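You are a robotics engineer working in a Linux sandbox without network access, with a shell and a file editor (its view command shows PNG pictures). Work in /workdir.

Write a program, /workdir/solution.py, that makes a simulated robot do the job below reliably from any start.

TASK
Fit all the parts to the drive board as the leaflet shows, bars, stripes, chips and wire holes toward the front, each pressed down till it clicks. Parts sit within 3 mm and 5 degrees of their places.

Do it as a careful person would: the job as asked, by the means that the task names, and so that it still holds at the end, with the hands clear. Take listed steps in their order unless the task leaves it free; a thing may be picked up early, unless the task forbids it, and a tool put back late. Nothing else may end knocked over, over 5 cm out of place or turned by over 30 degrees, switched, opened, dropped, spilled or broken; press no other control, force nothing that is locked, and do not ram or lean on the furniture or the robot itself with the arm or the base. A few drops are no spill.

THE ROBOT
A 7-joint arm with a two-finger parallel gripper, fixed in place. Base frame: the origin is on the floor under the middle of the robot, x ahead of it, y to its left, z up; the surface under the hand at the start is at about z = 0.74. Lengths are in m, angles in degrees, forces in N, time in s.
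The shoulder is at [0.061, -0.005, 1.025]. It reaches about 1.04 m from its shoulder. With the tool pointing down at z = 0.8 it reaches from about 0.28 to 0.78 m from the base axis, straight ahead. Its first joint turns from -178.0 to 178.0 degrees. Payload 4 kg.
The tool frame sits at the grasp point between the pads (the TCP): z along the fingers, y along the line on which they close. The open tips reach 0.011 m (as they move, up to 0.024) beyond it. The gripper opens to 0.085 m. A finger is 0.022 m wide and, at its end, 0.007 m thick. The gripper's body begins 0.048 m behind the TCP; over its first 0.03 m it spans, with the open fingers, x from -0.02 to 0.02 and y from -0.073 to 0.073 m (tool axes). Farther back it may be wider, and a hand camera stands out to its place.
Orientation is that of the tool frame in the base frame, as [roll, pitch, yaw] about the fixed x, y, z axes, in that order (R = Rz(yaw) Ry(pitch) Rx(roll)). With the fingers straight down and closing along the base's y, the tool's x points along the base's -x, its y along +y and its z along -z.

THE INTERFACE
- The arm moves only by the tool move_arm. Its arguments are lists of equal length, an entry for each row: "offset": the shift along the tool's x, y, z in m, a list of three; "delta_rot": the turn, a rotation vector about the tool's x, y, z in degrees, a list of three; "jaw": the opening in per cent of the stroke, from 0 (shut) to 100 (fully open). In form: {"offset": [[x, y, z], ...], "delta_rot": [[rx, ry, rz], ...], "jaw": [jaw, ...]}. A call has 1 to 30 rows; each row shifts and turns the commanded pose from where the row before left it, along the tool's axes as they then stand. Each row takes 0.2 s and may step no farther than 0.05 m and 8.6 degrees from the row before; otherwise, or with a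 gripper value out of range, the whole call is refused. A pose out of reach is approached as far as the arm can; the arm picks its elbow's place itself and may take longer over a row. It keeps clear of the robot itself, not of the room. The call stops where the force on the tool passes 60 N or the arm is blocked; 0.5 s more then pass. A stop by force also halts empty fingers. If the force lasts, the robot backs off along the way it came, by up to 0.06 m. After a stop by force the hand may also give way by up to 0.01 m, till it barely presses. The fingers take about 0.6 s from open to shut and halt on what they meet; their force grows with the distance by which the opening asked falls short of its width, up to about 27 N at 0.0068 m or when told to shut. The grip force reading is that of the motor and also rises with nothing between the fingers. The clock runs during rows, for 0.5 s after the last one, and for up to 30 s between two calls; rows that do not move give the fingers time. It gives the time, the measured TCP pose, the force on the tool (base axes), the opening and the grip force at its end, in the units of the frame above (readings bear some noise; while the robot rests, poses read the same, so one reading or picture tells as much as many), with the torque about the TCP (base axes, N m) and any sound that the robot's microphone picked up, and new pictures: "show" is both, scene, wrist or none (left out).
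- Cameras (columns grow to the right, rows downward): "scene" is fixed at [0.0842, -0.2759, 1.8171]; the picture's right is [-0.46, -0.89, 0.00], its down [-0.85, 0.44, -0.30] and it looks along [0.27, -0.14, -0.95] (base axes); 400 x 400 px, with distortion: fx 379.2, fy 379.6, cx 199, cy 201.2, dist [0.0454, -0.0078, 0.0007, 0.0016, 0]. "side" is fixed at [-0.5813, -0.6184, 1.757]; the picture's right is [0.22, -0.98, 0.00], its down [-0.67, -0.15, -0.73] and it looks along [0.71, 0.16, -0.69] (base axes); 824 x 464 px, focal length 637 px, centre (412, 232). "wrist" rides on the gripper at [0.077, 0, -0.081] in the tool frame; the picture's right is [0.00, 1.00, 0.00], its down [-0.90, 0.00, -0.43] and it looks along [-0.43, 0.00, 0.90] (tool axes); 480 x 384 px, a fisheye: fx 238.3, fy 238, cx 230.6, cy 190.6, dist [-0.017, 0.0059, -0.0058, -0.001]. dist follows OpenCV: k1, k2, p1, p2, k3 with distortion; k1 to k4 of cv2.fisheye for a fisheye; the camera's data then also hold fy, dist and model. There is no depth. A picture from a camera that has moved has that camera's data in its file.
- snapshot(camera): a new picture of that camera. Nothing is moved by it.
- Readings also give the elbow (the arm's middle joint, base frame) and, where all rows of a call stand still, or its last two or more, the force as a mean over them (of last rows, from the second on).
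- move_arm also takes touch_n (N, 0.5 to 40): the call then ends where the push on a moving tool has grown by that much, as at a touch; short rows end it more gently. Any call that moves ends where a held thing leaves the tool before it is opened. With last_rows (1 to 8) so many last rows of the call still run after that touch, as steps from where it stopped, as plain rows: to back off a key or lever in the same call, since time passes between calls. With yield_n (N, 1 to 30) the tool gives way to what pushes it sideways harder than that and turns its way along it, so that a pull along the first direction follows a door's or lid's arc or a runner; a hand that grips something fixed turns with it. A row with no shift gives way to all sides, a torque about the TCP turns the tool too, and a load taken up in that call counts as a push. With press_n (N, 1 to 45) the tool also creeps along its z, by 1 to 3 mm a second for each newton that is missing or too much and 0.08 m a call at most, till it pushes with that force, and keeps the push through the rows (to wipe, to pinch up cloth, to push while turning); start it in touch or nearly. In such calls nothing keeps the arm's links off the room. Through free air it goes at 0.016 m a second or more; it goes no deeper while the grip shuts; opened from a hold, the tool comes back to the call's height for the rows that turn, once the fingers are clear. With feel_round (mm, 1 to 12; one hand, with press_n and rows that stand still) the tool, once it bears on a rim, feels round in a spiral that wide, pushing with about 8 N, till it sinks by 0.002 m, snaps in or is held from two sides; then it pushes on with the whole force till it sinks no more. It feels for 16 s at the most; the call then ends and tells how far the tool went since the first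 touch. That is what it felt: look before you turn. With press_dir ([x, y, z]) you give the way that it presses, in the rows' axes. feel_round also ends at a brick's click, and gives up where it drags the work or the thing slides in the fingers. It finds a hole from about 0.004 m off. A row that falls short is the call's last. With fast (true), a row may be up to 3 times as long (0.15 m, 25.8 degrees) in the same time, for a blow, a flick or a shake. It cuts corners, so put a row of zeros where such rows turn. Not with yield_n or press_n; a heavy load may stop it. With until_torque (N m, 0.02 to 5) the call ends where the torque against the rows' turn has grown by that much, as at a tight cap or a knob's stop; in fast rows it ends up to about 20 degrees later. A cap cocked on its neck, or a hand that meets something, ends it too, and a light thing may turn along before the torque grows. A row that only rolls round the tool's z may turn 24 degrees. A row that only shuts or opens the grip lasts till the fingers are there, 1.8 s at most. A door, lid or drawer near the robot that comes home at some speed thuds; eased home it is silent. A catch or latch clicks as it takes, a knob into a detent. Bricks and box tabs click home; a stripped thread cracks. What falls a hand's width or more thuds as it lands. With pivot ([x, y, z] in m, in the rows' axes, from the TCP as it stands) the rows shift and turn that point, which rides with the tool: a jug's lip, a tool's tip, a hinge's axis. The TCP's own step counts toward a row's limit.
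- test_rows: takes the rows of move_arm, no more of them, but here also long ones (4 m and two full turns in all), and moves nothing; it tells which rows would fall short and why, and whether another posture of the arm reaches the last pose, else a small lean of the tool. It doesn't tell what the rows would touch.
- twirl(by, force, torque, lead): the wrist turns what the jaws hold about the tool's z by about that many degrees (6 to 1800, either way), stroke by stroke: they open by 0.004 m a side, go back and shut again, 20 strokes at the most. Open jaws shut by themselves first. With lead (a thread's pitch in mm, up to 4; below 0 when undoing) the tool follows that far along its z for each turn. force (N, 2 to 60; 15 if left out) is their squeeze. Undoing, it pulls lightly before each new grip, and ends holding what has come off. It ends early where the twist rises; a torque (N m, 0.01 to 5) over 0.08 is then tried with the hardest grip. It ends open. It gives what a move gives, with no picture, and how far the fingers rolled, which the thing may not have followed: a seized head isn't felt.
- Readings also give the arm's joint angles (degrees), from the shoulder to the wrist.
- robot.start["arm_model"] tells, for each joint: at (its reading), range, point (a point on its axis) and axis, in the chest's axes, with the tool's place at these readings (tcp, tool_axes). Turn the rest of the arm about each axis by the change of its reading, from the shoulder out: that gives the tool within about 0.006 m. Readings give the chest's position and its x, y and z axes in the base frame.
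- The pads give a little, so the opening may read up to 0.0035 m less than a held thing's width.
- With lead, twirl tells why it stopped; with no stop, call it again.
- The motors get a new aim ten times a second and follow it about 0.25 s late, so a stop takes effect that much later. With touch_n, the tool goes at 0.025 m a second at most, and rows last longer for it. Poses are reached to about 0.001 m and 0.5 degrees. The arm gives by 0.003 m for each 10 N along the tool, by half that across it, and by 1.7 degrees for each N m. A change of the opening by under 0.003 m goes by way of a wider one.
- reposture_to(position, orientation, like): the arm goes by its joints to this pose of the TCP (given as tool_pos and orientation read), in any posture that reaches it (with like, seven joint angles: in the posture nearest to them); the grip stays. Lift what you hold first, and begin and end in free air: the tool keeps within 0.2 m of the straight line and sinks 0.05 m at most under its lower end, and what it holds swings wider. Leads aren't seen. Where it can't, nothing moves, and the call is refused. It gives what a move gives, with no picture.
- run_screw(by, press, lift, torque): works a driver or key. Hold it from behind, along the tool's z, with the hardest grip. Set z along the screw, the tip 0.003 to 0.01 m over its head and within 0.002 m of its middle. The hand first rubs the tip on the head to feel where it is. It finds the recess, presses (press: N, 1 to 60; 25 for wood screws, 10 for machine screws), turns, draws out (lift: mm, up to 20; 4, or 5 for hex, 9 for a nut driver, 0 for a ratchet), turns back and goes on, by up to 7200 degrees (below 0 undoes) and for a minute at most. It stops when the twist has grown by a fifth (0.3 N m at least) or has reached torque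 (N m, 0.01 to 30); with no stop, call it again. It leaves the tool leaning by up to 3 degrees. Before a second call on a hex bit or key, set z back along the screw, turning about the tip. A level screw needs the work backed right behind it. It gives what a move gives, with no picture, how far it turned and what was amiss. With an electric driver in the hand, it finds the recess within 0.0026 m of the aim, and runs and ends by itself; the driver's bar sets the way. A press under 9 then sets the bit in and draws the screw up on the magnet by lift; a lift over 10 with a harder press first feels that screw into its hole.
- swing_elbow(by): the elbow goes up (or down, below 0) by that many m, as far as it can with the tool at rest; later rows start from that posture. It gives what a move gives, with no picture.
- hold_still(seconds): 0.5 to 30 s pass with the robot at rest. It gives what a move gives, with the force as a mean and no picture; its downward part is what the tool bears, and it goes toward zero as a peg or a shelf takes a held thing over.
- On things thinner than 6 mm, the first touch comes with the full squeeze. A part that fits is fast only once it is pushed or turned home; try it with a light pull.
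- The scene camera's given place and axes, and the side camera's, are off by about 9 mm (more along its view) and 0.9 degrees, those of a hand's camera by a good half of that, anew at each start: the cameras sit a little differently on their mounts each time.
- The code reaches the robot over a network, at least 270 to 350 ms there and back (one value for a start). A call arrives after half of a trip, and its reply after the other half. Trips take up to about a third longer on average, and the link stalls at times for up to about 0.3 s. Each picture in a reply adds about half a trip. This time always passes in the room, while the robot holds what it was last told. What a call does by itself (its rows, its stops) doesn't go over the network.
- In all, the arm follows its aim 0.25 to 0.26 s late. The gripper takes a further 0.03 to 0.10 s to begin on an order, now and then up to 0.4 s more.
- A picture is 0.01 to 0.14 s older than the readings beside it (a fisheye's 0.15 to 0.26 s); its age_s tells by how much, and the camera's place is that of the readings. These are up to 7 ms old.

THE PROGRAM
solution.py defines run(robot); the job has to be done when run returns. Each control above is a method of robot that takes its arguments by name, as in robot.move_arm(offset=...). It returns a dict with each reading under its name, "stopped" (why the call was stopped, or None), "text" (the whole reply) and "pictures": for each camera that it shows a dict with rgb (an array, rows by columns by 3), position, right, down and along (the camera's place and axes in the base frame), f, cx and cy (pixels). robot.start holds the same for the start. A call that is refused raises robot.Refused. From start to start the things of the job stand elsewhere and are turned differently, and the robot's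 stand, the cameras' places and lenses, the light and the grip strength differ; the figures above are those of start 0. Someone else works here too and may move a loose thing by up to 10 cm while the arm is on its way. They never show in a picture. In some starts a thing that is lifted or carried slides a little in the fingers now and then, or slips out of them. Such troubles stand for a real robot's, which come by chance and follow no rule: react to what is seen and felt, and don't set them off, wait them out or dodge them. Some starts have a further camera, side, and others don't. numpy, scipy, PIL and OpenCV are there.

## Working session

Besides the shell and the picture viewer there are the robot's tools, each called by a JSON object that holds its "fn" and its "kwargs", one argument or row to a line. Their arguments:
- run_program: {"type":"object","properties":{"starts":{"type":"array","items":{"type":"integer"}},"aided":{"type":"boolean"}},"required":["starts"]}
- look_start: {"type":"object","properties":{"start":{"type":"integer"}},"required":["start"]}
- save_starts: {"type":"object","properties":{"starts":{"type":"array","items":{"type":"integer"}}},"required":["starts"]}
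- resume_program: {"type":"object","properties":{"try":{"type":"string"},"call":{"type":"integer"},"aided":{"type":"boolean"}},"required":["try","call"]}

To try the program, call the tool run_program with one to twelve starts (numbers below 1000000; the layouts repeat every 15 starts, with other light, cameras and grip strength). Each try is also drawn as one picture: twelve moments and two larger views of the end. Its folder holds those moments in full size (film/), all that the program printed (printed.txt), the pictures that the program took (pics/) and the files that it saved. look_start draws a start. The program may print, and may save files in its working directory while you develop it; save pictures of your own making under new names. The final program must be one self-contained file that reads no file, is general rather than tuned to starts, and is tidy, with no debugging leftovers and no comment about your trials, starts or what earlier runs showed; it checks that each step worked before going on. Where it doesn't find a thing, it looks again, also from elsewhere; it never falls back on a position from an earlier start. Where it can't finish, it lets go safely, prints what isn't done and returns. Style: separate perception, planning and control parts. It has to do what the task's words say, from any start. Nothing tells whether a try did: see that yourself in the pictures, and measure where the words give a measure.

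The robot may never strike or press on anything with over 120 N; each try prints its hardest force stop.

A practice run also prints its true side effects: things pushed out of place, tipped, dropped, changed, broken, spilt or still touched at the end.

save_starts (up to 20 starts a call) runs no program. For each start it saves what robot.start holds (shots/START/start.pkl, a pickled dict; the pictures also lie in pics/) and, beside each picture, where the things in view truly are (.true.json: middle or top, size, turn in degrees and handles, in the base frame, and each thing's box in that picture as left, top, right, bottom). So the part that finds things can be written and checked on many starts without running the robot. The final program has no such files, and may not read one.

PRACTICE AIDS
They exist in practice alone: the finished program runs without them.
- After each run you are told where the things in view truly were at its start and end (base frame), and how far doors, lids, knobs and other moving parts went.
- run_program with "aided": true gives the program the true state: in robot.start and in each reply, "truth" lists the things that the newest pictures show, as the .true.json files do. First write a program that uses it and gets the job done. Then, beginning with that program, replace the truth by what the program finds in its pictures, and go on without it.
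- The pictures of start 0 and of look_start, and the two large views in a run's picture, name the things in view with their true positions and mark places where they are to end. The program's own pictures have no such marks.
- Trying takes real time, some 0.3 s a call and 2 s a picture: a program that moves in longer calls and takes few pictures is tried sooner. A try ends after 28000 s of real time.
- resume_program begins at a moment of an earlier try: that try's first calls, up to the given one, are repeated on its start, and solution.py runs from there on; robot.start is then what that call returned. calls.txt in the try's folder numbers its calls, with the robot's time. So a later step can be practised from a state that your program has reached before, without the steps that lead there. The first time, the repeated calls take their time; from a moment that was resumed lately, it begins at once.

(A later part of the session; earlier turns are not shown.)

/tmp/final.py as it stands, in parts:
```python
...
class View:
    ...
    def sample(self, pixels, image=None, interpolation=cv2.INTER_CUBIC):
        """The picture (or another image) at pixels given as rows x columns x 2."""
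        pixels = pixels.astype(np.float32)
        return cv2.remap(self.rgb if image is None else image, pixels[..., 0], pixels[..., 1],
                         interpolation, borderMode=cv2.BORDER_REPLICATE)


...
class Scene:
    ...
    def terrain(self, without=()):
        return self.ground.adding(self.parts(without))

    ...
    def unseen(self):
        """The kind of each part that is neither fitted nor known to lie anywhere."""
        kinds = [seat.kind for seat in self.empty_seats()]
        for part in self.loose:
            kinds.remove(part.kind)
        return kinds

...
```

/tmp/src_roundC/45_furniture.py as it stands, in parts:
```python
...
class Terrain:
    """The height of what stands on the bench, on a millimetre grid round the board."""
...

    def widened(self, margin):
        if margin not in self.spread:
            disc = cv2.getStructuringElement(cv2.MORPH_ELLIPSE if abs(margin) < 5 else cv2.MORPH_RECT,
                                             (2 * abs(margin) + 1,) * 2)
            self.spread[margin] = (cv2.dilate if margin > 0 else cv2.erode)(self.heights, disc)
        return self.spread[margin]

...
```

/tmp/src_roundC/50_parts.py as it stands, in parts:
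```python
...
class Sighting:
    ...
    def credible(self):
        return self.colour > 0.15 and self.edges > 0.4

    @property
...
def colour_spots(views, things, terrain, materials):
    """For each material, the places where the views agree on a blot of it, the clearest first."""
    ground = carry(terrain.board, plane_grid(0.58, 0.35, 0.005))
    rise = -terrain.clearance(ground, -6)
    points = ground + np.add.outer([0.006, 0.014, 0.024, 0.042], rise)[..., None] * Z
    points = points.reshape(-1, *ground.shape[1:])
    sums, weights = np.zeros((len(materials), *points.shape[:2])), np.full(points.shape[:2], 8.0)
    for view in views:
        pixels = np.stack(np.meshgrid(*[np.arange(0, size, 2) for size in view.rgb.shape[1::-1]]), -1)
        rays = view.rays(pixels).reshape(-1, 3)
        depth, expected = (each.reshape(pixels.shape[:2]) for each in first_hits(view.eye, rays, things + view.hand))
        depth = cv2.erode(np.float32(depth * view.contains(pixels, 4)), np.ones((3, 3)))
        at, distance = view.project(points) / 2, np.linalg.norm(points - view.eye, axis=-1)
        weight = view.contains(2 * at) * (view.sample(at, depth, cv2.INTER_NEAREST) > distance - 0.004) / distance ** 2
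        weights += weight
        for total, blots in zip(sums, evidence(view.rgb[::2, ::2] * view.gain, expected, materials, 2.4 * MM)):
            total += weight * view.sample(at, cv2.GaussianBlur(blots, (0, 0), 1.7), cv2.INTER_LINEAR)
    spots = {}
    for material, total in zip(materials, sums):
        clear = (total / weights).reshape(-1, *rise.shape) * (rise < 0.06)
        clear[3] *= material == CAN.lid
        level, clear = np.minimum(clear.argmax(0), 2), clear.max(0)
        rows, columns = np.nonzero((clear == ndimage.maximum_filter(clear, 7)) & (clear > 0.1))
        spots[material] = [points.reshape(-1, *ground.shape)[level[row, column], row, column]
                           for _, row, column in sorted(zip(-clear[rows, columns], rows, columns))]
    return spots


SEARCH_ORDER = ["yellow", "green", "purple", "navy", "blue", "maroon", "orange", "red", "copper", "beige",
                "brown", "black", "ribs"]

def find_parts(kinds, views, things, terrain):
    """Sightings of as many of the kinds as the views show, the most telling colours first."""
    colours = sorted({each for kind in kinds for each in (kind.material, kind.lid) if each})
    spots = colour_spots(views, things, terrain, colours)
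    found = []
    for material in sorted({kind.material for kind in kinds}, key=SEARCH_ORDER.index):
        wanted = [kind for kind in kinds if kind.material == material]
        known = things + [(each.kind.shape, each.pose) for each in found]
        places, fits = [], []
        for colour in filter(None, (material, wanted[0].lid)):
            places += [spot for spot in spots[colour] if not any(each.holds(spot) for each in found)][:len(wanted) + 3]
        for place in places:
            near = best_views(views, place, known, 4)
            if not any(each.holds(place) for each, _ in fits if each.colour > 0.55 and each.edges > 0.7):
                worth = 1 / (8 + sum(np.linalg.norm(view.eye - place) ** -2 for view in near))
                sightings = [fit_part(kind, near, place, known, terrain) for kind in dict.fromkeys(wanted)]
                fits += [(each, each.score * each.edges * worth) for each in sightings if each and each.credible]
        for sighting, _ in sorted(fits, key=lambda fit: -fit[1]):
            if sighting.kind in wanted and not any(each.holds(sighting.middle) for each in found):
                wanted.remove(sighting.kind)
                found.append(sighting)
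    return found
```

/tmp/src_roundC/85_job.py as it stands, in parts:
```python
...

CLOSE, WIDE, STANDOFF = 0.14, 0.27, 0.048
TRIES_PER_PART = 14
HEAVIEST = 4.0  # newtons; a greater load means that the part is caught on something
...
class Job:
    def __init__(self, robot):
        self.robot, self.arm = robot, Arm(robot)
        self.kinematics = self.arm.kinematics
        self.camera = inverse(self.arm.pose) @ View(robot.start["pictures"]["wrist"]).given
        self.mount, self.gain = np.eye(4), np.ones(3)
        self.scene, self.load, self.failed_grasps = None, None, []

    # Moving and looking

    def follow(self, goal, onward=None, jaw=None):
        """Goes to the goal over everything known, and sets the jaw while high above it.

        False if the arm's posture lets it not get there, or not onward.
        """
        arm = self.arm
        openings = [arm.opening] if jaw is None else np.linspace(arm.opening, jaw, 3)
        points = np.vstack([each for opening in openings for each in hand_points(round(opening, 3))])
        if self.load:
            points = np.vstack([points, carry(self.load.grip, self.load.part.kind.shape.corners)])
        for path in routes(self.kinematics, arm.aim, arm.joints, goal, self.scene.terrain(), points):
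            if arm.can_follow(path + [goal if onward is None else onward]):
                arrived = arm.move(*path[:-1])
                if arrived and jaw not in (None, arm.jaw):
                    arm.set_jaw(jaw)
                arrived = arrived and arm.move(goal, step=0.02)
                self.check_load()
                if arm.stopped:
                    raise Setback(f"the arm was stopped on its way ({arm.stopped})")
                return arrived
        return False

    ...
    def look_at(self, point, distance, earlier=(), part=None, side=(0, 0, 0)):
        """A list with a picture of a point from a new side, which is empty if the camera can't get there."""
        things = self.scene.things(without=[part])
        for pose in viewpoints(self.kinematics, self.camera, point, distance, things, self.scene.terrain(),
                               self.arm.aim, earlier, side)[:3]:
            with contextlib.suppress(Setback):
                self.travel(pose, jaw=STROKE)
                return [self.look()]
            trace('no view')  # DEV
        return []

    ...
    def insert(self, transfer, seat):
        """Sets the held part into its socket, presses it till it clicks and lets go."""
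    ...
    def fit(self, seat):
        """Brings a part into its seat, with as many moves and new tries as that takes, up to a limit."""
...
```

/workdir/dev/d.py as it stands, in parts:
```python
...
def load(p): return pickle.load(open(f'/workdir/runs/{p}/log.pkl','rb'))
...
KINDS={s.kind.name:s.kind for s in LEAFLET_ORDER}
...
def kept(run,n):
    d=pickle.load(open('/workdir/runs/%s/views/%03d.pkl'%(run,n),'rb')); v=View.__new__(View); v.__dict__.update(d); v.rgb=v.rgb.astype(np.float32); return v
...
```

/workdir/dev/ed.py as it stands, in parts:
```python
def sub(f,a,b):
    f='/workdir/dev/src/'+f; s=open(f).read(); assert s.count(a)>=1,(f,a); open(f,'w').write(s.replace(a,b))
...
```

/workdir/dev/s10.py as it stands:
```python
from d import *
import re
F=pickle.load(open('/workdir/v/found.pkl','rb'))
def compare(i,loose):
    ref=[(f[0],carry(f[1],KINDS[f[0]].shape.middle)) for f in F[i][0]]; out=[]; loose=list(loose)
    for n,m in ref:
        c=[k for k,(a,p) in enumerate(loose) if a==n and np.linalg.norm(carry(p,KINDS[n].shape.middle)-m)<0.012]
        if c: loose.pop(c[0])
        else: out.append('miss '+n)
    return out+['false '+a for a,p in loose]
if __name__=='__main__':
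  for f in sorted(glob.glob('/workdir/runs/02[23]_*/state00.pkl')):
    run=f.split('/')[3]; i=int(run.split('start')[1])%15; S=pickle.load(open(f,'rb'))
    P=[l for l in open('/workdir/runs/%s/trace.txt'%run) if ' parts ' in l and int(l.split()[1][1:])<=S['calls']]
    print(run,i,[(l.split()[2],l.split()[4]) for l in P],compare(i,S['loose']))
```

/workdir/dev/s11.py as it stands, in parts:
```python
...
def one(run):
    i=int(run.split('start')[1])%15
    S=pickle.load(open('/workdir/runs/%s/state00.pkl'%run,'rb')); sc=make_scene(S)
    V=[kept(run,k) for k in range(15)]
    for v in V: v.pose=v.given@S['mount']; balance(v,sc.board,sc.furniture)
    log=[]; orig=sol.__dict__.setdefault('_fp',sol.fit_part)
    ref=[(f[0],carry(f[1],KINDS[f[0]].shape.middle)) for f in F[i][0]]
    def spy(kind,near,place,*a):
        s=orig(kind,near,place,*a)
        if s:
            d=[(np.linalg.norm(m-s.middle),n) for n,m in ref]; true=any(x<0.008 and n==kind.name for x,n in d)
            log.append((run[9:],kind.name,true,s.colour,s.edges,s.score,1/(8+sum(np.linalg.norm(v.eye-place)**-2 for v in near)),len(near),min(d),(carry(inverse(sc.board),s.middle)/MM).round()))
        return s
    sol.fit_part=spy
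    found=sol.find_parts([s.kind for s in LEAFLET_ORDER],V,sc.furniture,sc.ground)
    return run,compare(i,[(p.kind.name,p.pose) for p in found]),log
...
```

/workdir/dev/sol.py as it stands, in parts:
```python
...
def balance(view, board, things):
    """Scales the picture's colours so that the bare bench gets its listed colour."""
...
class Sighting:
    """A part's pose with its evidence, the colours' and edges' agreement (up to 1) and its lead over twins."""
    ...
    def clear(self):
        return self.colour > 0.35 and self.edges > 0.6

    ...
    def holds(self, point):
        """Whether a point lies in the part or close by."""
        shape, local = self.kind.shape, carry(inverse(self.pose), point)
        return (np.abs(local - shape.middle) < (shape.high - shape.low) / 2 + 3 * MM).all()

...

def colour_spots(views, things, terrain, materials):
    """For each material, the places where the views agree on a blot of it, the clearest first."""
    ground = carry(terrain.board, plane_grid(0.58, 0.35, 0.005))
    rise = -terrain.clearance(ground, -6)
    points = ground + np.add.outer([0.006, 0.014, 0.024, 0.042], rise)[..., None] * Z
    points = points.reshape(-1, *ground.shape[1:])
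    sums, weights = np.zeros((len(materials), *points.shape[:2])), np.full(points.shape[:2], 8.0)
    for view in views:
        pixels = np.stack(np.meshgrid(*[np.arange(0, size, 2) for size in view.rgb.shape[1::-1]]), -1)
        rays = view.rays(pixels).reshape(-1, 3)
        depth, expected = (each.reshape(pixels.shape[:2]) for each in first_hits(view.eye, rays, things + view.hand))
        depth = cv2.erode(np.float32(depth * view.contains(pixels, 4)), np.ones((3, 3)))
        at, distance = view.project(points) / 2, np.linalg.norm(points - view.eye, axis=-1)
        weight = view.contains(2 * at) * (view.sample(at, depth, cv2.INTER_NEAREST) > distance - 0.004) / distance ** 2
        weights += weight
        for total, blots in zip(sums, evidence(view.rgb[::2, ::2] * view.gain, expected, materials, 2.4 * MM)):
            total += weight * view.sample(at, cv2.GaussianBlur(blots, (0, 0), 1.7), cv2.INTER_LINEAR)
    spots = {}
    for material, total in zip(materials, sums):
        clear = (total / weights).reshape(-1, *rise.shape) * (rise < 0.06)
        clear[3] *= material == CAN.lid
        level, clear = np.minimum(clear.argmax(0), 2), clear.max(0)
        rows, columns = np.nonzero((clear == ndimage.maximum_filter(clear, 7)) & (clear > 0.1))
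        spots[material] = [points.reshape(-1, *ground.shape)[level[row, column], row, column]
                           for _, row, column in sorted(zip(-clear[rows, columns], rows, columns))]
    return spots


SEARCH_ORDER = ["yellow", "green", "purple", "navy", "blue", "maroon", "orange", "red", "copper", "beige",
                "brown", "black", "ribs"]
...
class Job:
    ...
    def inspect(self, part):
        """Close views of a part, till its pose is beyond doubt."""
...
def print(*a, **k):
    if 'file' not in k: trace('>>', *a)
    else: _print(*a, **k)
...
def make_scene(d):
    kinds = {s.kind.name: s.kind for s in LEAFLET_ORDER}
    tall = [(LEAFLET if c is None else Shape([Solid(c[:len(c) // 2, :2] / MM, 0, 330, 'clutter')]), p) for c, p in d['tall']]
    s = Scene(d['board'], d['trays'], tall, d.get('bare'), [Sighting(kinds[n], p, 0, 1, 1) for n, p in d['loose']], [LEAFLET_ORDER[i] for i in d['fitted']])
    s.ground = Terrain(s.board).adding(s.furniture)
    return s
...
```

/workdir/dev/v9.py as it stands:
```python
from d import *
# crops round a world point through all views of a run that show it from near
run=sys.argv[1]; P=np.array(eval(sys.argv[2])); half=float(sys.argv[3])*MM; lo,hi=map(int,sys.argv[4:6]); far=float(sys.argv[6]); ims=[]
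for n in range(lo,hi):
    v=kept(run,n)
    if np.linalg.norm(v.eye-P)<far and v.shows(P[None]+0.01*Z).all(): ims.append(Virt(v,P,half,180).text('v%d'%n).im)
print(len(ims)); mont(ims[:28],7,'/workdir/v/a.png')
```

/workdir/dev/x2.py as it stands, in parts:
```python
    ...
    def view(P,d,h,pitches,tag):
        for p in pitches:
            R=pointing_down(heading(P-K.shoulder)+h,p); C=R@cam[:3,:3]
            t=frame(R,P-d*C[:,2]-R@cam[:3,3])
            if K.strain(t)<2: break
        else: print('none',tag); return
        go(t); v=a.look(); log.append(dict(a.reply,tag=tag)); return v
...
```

```bash
cat /tmp/bash_jobs.1000/a9cb9ea504c3/stdout; cd /workdir/dev; python3 - <<'EOF' 2>&1 | cut -c1-170 | tail -70
import pickle,numpy as np,collections
R=pickle.load(open('/workdir/v/s11.pkl','rb'))
L=[l for r in R for l in r[2]]
best={}
for l in L:
    if l[2]:
        k=(l[0],l[1],tuple((l[9][:2]/30).round())); 
        if k not in best or l[5]*l[4]>best[k][5]*best[k][4]: best[k]=l
T=list(best.values())
print('true, weak:')
for l in T:
    if l[3]<0.25 or l[4]<0.47: print('  ',l[0],l[1],'col %.2f edge %.2f rank %.1f'%(l[3],l[4],l[5]*l[4]*l[6]),l[7],l[9])
by=collections.defaultdict(list); fb=collections.defaultdict(list)
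for l in T: by[l[1]].append(l[5]*l[4]*l[6])
for l in L:
    if not l[2] and l[8][0]>0.02 and l[3]>0.0 and l[4]>0.35: fb[l[1]].append((round(l[5]*l[4]*l[6],1),round(l[3],2),round(l[4],2)))
for k in by: print(k,'true rank min %.1f med %.1f'%(min(by[k]),np.median(by[k])),'| false far',len(fb[k]),[tuple(map(float,x)) for x in sorted(fb[k])[::-1][:4]])
EOF
```

```text
20 [('022_start102', ['miss round capacitor', 'miss relay', 'false relay']), ('023_start214', ['miss relay']), ('023_start224', ['miss red card']), ('023_start229', ['miss relay', 'miss heat sink', 'false relay'])]
true, weak:
   102 relay col 0.29 edge 0.30 rank 7.5 3 [442. 101.  16.]
   30 relay col 0.21 edge 0.66 rank 24.4 2 [-448.  -37.   18.]
   214 relay col 0.15 edge 0.62 rank 27.0 4 [-297. -155.   16.]
   229 relay col 0.13 edge 0.55 rank 19.4 4 [-296. -154.   16.]
film capacitor true rank min 54.9 med 84.1 | false far 0 []
3-way connector true rank min 34.8 med 48.6 | false far 0 []
4-way connector true rank min 47.5 med 62.3 | false far 0 []
2-way connector true rank min 20.3 med 36.6 | false far 3 [(1.4, 0.05999999865889549, 0.35), (1.0, 0.03999999910593033, 0.41), (-0.7, 0.12999999523162842, 0.54)]
purple card true rank min 31.6 med 47.7 | false far 0 []
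transformer true rank min 106.3 med 180.5 | false far 2 [(15.8, 0.550000011920929, 0.39), (4.9, 0.47999998927116394, 0.39)]
blue fuse true rank min 51.2 med 80.4 | false far 3 [(17.6, 0.75, 0.4), (7.5, 0.6399999856948853, 0.38), (6.7, 0.550000011920929, 0.36)]
red card true rank min 33.1 med 42.0 | false far 1 [(0.1, 0.33000001311302185, 0.35)]
orange fuse true rank min 53.2 med 82.0 | false far 0 []
red fuse true rank min 58.8 med 79.5 | false far 0 []
ring inductor true rank min 35.8 med 46.5 | false far 0 []
power module true rank min 70.9 med 116.4 | false far 1 [(0.9, 0.38999998569488525, 0.4)]
round capacitor true rank min 31.0 med 67.6 | false far 5 [(12.9, 0.49000000953674316, 0.52), (12.1, 0.44999998807907104, 0.38), (10.4, 0.4099999964237213, 0.52), (8.7, 0
relay true rank min 7.5 med 51.1 | false far 19 [(16.1, 0.6200000047683716, 0.61), (9.6, 0.12999999523162842, 0.48), (5.8, 0.1899999976158142, 0.35), (4.1, 0.409999996423
heat sink true rank min 68.4 med 406.1 | false far 16 [(62.8, 0.029999999329447746, 0.71), (44.9, 0.3400000035762787, 0.59), (38.8, 0.15000000596046448, 0.61), (32.8, 0.3
```

```bash
cd /workdir/dev; python3 - <<'EOF' 2>&1 | cut -c1-170 | tail -40
import pickle,numpy as np,collections
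R=pickle.load(open('/workdir/v/s11.pkl','rb'))
for r in R:
    for l in r[2]:
        if (l[0]=='224' and l[1]=='red card') or (l[0]=='102' and l[1] in('relay','round capacitor')) or (l[0]=='229' and l[1] in ('relay','heat sink')): print(l[0],l[1],l[2],'col %.2f edge %.2f rank %.1f'%(l[3],l[4],l[5]*l[4]*l[6]),l[7],'%.0f'%(l[8][0]*1000),l[8][1],l[9])
EOF
grep -E "parts|red card" ../runs/023_start224/trace.txt | cut -c1-130 | head -12; OMP_NUM_THREADS=1 python3 v9.py 023_start224 "(0.646,-0.067,0.774)" 45 0 28 0.4 2>&1 | tail -1
```

```text
102 round capacitor True col 0.33 edge 0.59 rank 32.8 4 2 round capacitor [ 374. -137.   24.]
102 round capacitor False col 0.02 edge 0.23 rank -3.1 3 5 heat sink [278. 172.  23.]
102 round capacitor True col 0.33 edge 0.58 rank 31.9 4 2 round capacitor [ 374. -137.   24.]
102 round capacitor False col 0.03 edge 0.14 rank -3.3 2 195 4-way connector [-211. -370.   18.]
102 round capacitor False col 0.06 edge 0.15 rank -2.5 2 231 round capacitor [ 359. -370.   21.]
102 round capacitor False col 0.07 edge 0.08 rank -1.5 2 250 round capacitor [ 478. -365.   21.]
102 relay True col 0.34 edge 0.63 rank 39.1 4 2 relay [-409.  -53.   16.]
102 relay True col 0.30 edge 0.61 rank 37.6 4 3 relay [-422.   25.   16.]
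102 relay True col 0.29 edge 0.30 rank 7.5 3 7 relay [442. 101.  16.]
102 relay False col 0.44 edge 0.30 rank 0.7 3 50 power module [-211.   38.    1.]
102 relay False col 0.10 edge 0.22 rank 1.2 1 239 heat sink [441. 348.  26.]
102 relay False col 0.52 edge 0.43 rank 1.5 4 65 power module [-212.   55.    1.]
229 relay True col 0.30 edge 0.59 rank 23.2 4 0 relay [248. 168.  11.]
229 relay True col 0.26 edge 0.60 rank 30.9 3 0 relay [-414.   32.   16.]
229 relay True col 0.13 edge 0.55 rank 19.4 4 1 relay [-296. -154.   16.]
229 relay False col 0.40 edge 0.26 rank 3.7 1 194 relay [-595.  104.   19.]
229 relay False col 0.33 edge 0.51 rank 27.0 4 7 heat sink [  90. -114.   16.]
229 relay False col 0.32 edge 0.28 rank 0.1 3 83 power module [-211.   32.    2.]
229 heat sink False col -0.17 edge 0.16 rank -18.0 4 13 relay [-297. -161.   26.]
229 heat sink False col 0.29 edge 0.22 rank -4.0 1 191 relay [-593.  100.   27.]
229 heat sink False col 0.29 edge 0.21 rank -4.6 2 194 relay [-597.  -33.   30.]
229 heat sink False col -0.44 edge 0.24 rank -0.4 1 56 round capacitor [-214.  109.   33.]
  94.0 c61 v14 parts 18 of 19 sought ['film capacitor', 'film capacitor', 'red fuse', 'blue fuse']
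 197.0 c113 v27 parts 18 of 19 sought ['red card']
 805.8 c453 v75 parts 14 of 14 sought ['3-way connector', 'red card']
1400.5 c766 v121 ===== 11 red card cpu 124 rss 260
1408.0 c771 v122 see red card 1 at [210.  25.  31.] tilt 16 col 0.68 edge 0.67 top 4610 front 1563 moved [-0.5  1.1 -3.8][3.7 1.6 
1416.2 c775 v123 see red card 2 at [211.  24.  35.] tilt 17 col 0.77 edge 0.77 top 13354 front 5855 moved [-0.7 -0.9  3.3][-3.6 -2
1416.2 c775 v123 plan red card y w2 lean -19>-8 gaps 6.0 6.0 cost 1.4 FINAL
1427.7 c780 v124 see red card 3 at [210.  24.  35.] tilt 17 col 0.70 edge 0.78 top 14715 front 5958 moved [-0.   0.1  0. ][-0.  0.
2001.7 c1097 v170 parts 1 of 1 sought ['transformer']
2087.6 c1147 v177 parts 1 of 1 sought []
9
```

View /workdir/v/a.png

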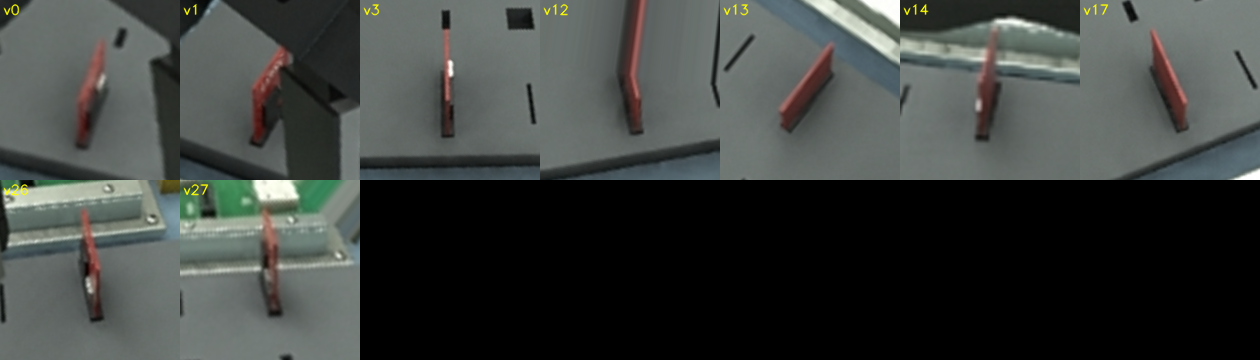

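```bash
cd /workdir/dev; cat > s12.py <<'EOF'
from s10 import *
from multiprocessing import Pool
import inspect
src=inspect.getsource(sol.colour_spots).replace('(clear > 0.1)','(clear > -1.5)').replace('[points.reshape(-1, *ground.shape)[level[row, column], row, column]','[(points.reshape(-1, *ground.shape)[level[row, column], row, column], clear[row, column])').replace('def colour_spots','def spots2')
exec(src,sol.__dict__)
def one(run):
    i=int(run.split('start')[1])%15
    S=pickle.load(open('/workdir/runs/%s/state00.pkl'%run,'rb')); sc=make_scene(S)
    V=[kept(run,k) for k in range(15)]
    for v in V: v.pose=v.given@S['mount']; balance(v,sc.board,sc.furniture)
    sp=sol.spots2(V,sc.furniture,sc.ground,SEARCH_ORDER+['metal']); out=[]
    ref=[Sighting(KINDS[f[0]],f[1],0,0,0) for f in F[i][0]]
    for p in ref:
        earlier=[q for q in ref if SEARCH_ORDER.index(q.kind.material)<SEARCH_ORDER.index(p.kind.material)]
        res=[]
        for m in filter(None,(p.kind.material,p.kind.lid)):
            L=[(s,c) for s,c in sp[m] if not any(q.holds(s) for q in earlier)]
            k=[(n,round(float(c),2)) for n,(s,c) in enumerate(L) if p.holds(s)]; res.append(k[0] if k else None)
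        out.append((p.kind.name,res))
    return run,out
if __name__=='__main__':
    runs=[f.split('/')[3] for f in sorted(glob.glob('/workdir/runs/02[23]_*/state00.pkl'))]
    R=Pool(2).map(one,runs,1); import collections; by=collections.defaultdict(list)
    for run,out in R:
        for n,res in out: by[n].append((res,run[9:]))
    for n in by: print(n,sorted(by[n],key=lambda e:max(x[1] if x else -9 for x in e[0]))[:4], 'worst rank',max(min(x[0] if x else 99 for x in e[0]) for e in by[n]))
EOF
OMP_NUM_THREADS=1 timeout 560 python3 s12.py 2>&1 | tail -16 | cut -c1-220
```

```text
(no output)
```

```bash
cd /workdir/dev; pkill -f s12.py; sleep 1; top -bn1 | head -12; sed -i "s#'/workdir/runs/02\[23\]_\*/state00.pkl'#'/workdir/runs/%s/state00.pkl'%sys.argv[1]#" s12.py; time OMP_NUM_THREADS=1 timeout 500 python3 s12.py "023_start22[47]" 2>&1 | tail -16 | cut -c1-220
```

```text
top - 04:39:00 up 14:31,  0 users,  load average: 1.24, 1.81, 1.83
Tasks: 83 total, 1 running, 82 sleep, 0 d-sleep, 0 stopped, 0 zombie
%Cpu(s):  0.0 us,  0.0 sy,  0.0 ni, 92.7 id,  0.0 wa,  0.0 hi,  0.0 si,  7.3 st 
MiB Mem :   3984.8 total,   2720.3 free,    406.2 used,   1118.4 buff/cache     
MiB Swap:      0.0 total,      0.0 free,      0.0 used.   3578.6 avail Mem 

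  PID USER      PR  NI    VIRT    RES    SHR S  %CPU  %MEM     TIME+ COMMAND
    1 root      10 -10   68092  15576  10204 S   0.0   0.4   3:21.59 process_a+
    2 root      20   0       0      0      0 S   0.0   0.0   0:00.01 kthreadd
    3 root      20   0       0      0      0 S   0.0   0.0   0:00.00 pool_work+
    4 root       0 -20       0      0      0 I   0.0   0.0   0:00.00 kworker/R+
    5 root       0 -20       0      0      0 I   0.0   0.0   0:00.00 kworker/R+
film capacitor [([(1, 2.2)], '224'), ([(1, 2.49)], '227'), ([(0, 2.61)], '227'), ([(0, 2.68)], '224')] worst rank 1
4-way connector [([(1, 2.18)], '227'), ([(0, 2.24)], '224')] worst rank 1
3-way connector [([(1, 1.97)], '224'), ([(0, 2.18)], '227')] worst rank 1
2-way connector [([(2, 1.64)], '224'), ([(2, 1.99)], '227')] worst rank 2
purple card [([(0, 0.64)], '224'), ([(0, 0.75)], '227')] worst rank 0
transformer [([(0, 1.31)], '224'), ([(0, 1.45)], '227')] worst rank 0
blue fuse [([(0, 2.35)], '227'), ([(0, 2.59)], '224')] worst rank 0
red card [([(0, 0.09)], '224'), ([(0, 0.55)], '227')] worst rank 0
orange fuse [([(0, 1.78)], '224'), ([(0, 2.04)], '227')] worst rank 0
red fuse [([(0, 2.07)], '224'), ([(0, 2.15)], '227')] worst rank 0
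ring inductor [([(1, 0.99)], '227'), ([(0, 1.8)], '224')] worst rank 1
power module [([(0, 2.14)], '224'), ([(0, 2.16)], '227')] worst rank 0
round capacitor [([(1, 1.31), (2, 1.35)], '224'), ([(1, 1.59), (1, 1.66)], '227'), ([(0, 1.43), (0, 1.7)], '224'), ([(0, 2.41), None], '227')] worst rank 1
relay [([(2, 1.12)], '227'), ([(2, 1.55)], '224'), ([(1, 1.59)], '227'), ([(1, 1.72)], '224')] worst rank 2
heat sink [([(0, 1.72)], '227'), ([(0, 2.44)], '224')] worst rank 0
real	1m10.397s
user	2m9.372s
sys	0m0.505s
```

```bash
cd /workdir; cat > /tmp/e5.py <<'EOF'
import sys; sys.path.insert(0,'dev')
from ed import *
sub('50_parts.py','''        return self.colour > 0.15 and self.edges > 0.4
''','''        return (self.colour > 0.15 and self.edges > 0.4) or (self.colour > 0.05 and self.edges > 0.5)
''')
sub('50_parts.py','''            total += weight * view.sample(at, cv2.GaussianBlur(blots, (0, 0), 1.7), cv2.INTER_LINEAR)
''','''            total += weight * view.sample(at, cv2.GaussianBlur(blots, (0, 0), 1.7) + 0.6, cv2.INTER_LINEAR)
''')
sub('50_parts.py','"brown", "black", "ribs"]','"brown", "ribs", "black"]')
sub('50_parts.py','''        for sighting, _ in sorted(fits, key=lambda fit: -fit[1]):
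            if sighting.kind in wanted and not any(each.holds(sighting.middle) for each in found):
''','''        for sighting, merit in sorted(fits, key=lambda fit: -fit[1]):
            if merit > 4 and sighting.kind in wanted and not any(each.holds(sighting.middle) for each in found):
''')
sub('45_furniture.py','''    def widened(self, margin):''','''    def at_least(self, height):
        return Terrain(self.board, np.maximum(self.heights, np.float32(height)))

    def widened(self, margin):''')
sub('85_job.py','''    # Moving and looking

''','''    # Moving and looking

    def skyline(self):
        """The terrain that the hand has to pass over; a part that is still missing may stand anywhere."""
        missing = len(self.scene.unseen()) > bool(self.load)
        return self.scene.terrain().at_least(TALLEST * missing)

''')
sub('85_job.py','goal, self.scene.terrain(), points):','goal, self.skyline(), points):')
sub('85_job.py','''point, distance, things, self.scene.terrain(),
''','''point, distance, things, self.skyline(),
''')
sub('85_job.py','CLOSE, WIDE, STANDOFF = 0.14, 0.27, 0.048\n','CLOSE, WIDE, STANDOFF, TALLEST = 0.14, 0.27, 0.048, 0.048\n')
EOF
python3 /tmp/e5.py; python3 dev/final.py /tmp/final.py; sh dev/build.sh; cd dev; OMP_NUM_THREADS=1 python3 s11.py s11b 2>&1 | tail -5 | cut -c1-600
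```

```text
unused top []
2687 lines; long: []
['    error = min((inverse(goal) @ pose for goal in seat_poses(scene, seat)), key=lambda each: -np.trace(each))']
Still running in the background as job /tmp/bash_jobs.1000/688cbfa83430 (pid 11777).
```

```bash
tail -1 /tmp/bash_jobs.1000/688cbfa83430/stdout; cd /workdir/dev; python3 - <<'EOF' 2>&1 | cut -c1-200 | tail -40
import pickle,numpy as np,collections
R=pickle.load(open('/workdir/v/s11b.pkl','rb')); R0=pickle.load(open('/workdir/v/s11.pkl','rb'))
L=[l for r in R for l in r[2]]; print('fits per run',len(L)/len(R),'before',sum(len(r[2]) for r in R0)/len(R0))
best={}
for l in L:
    if l[2]:
        k=(l[0],l[1],tuple((l[9][:2]/30).round())); 
        if k not in best or l[5]*l[4]>best[k][5]*best[k][4]: best[k]=l
for l in best.values():
    if l[3]<0.25 or l[4]<0.47 or l[5]*l[4]*l[6]<20: print('  true',l[0],l[1],'col %.2f edge %.2f rank %.1f'%(l[3],l[4],l[5]*l[4]*l[6]),l[7],l[9])
ok=lambda l:((l[3]>0.15 and l[4]>0.4) or (l[3]>0.05 and l[4]>0.5)) and l[5]*l[4]*l[6]>4
c=collections.Counter((l[1],l[8][1] if l[8][0]<0.03 else 'far') for l in L if not l[2] and ok(l) and l[8][1]!=l[1]); print(c)
print([(l[0],l[1],l[9].tolist(),round(l[5]*l[4]*l[6])) for l in L if not l[2] and ok(l) and l[8][0]>=0.03][:12])
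EOF
```

```text
20 [('022_start102', ['miss relay'])]
fits per run 62.4 before 50.5
  true 102 relay col 0.29 edge 0.30 rank 7.5 3 [442. 101.  16.]
  true 30 relay col 0.21 edge 0.66 rank 24.4 2 [-448.  -37.   18.]
  true 214 relay col 0.15 edge 0.62 rank 27.0 4 [-297. -155.   16.]
  true 229 relay col 0.13 edge 0.55 rank 19.4 4 [-296. -154.   16.]
Counter({('2-way connector', '3-way connector'): 20, ('3-way connector', '4-way connector'): 20, ('2-way connector', '4-way connector'): 17, ('3-way connector', '2-way connector'): 15, ('power module'
[('43', 'blue fuse', [-487.0, 194.0, 16.0], 18), ('217', 'relay', [210.0, 43.0, -2.0], 4)]
```

```bash
cd /workdir; python3 dev/final.py 2>&1 | tail -20 | cut -c1-200; wc solution.py; grep -n -i -E "open\(|DEV|trial|pickle|imwrite|debug" solution.py | head -20; ls runs | tail -15; df -h . | tail -1
```

```text
unused top []
2687 lines; long: []
['    error = min((inverse(goal) @ pose for goal in seat_poses(scene, seat)), key=lambda each: -np.trace(each))']
  2687  15611 131429 solution.py
1141:def trial_rotations():
1179:    rotations = trial_rotations()
022_start36
022_start38
022_start39
022_start41
022_start43
023_start212
023_start214
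023_start215
023_start217
023_start224
023_start227
023_start229
023_start230
023_start232
023_start239
/dev/vda        252G  9.0G   73G  12% /
```

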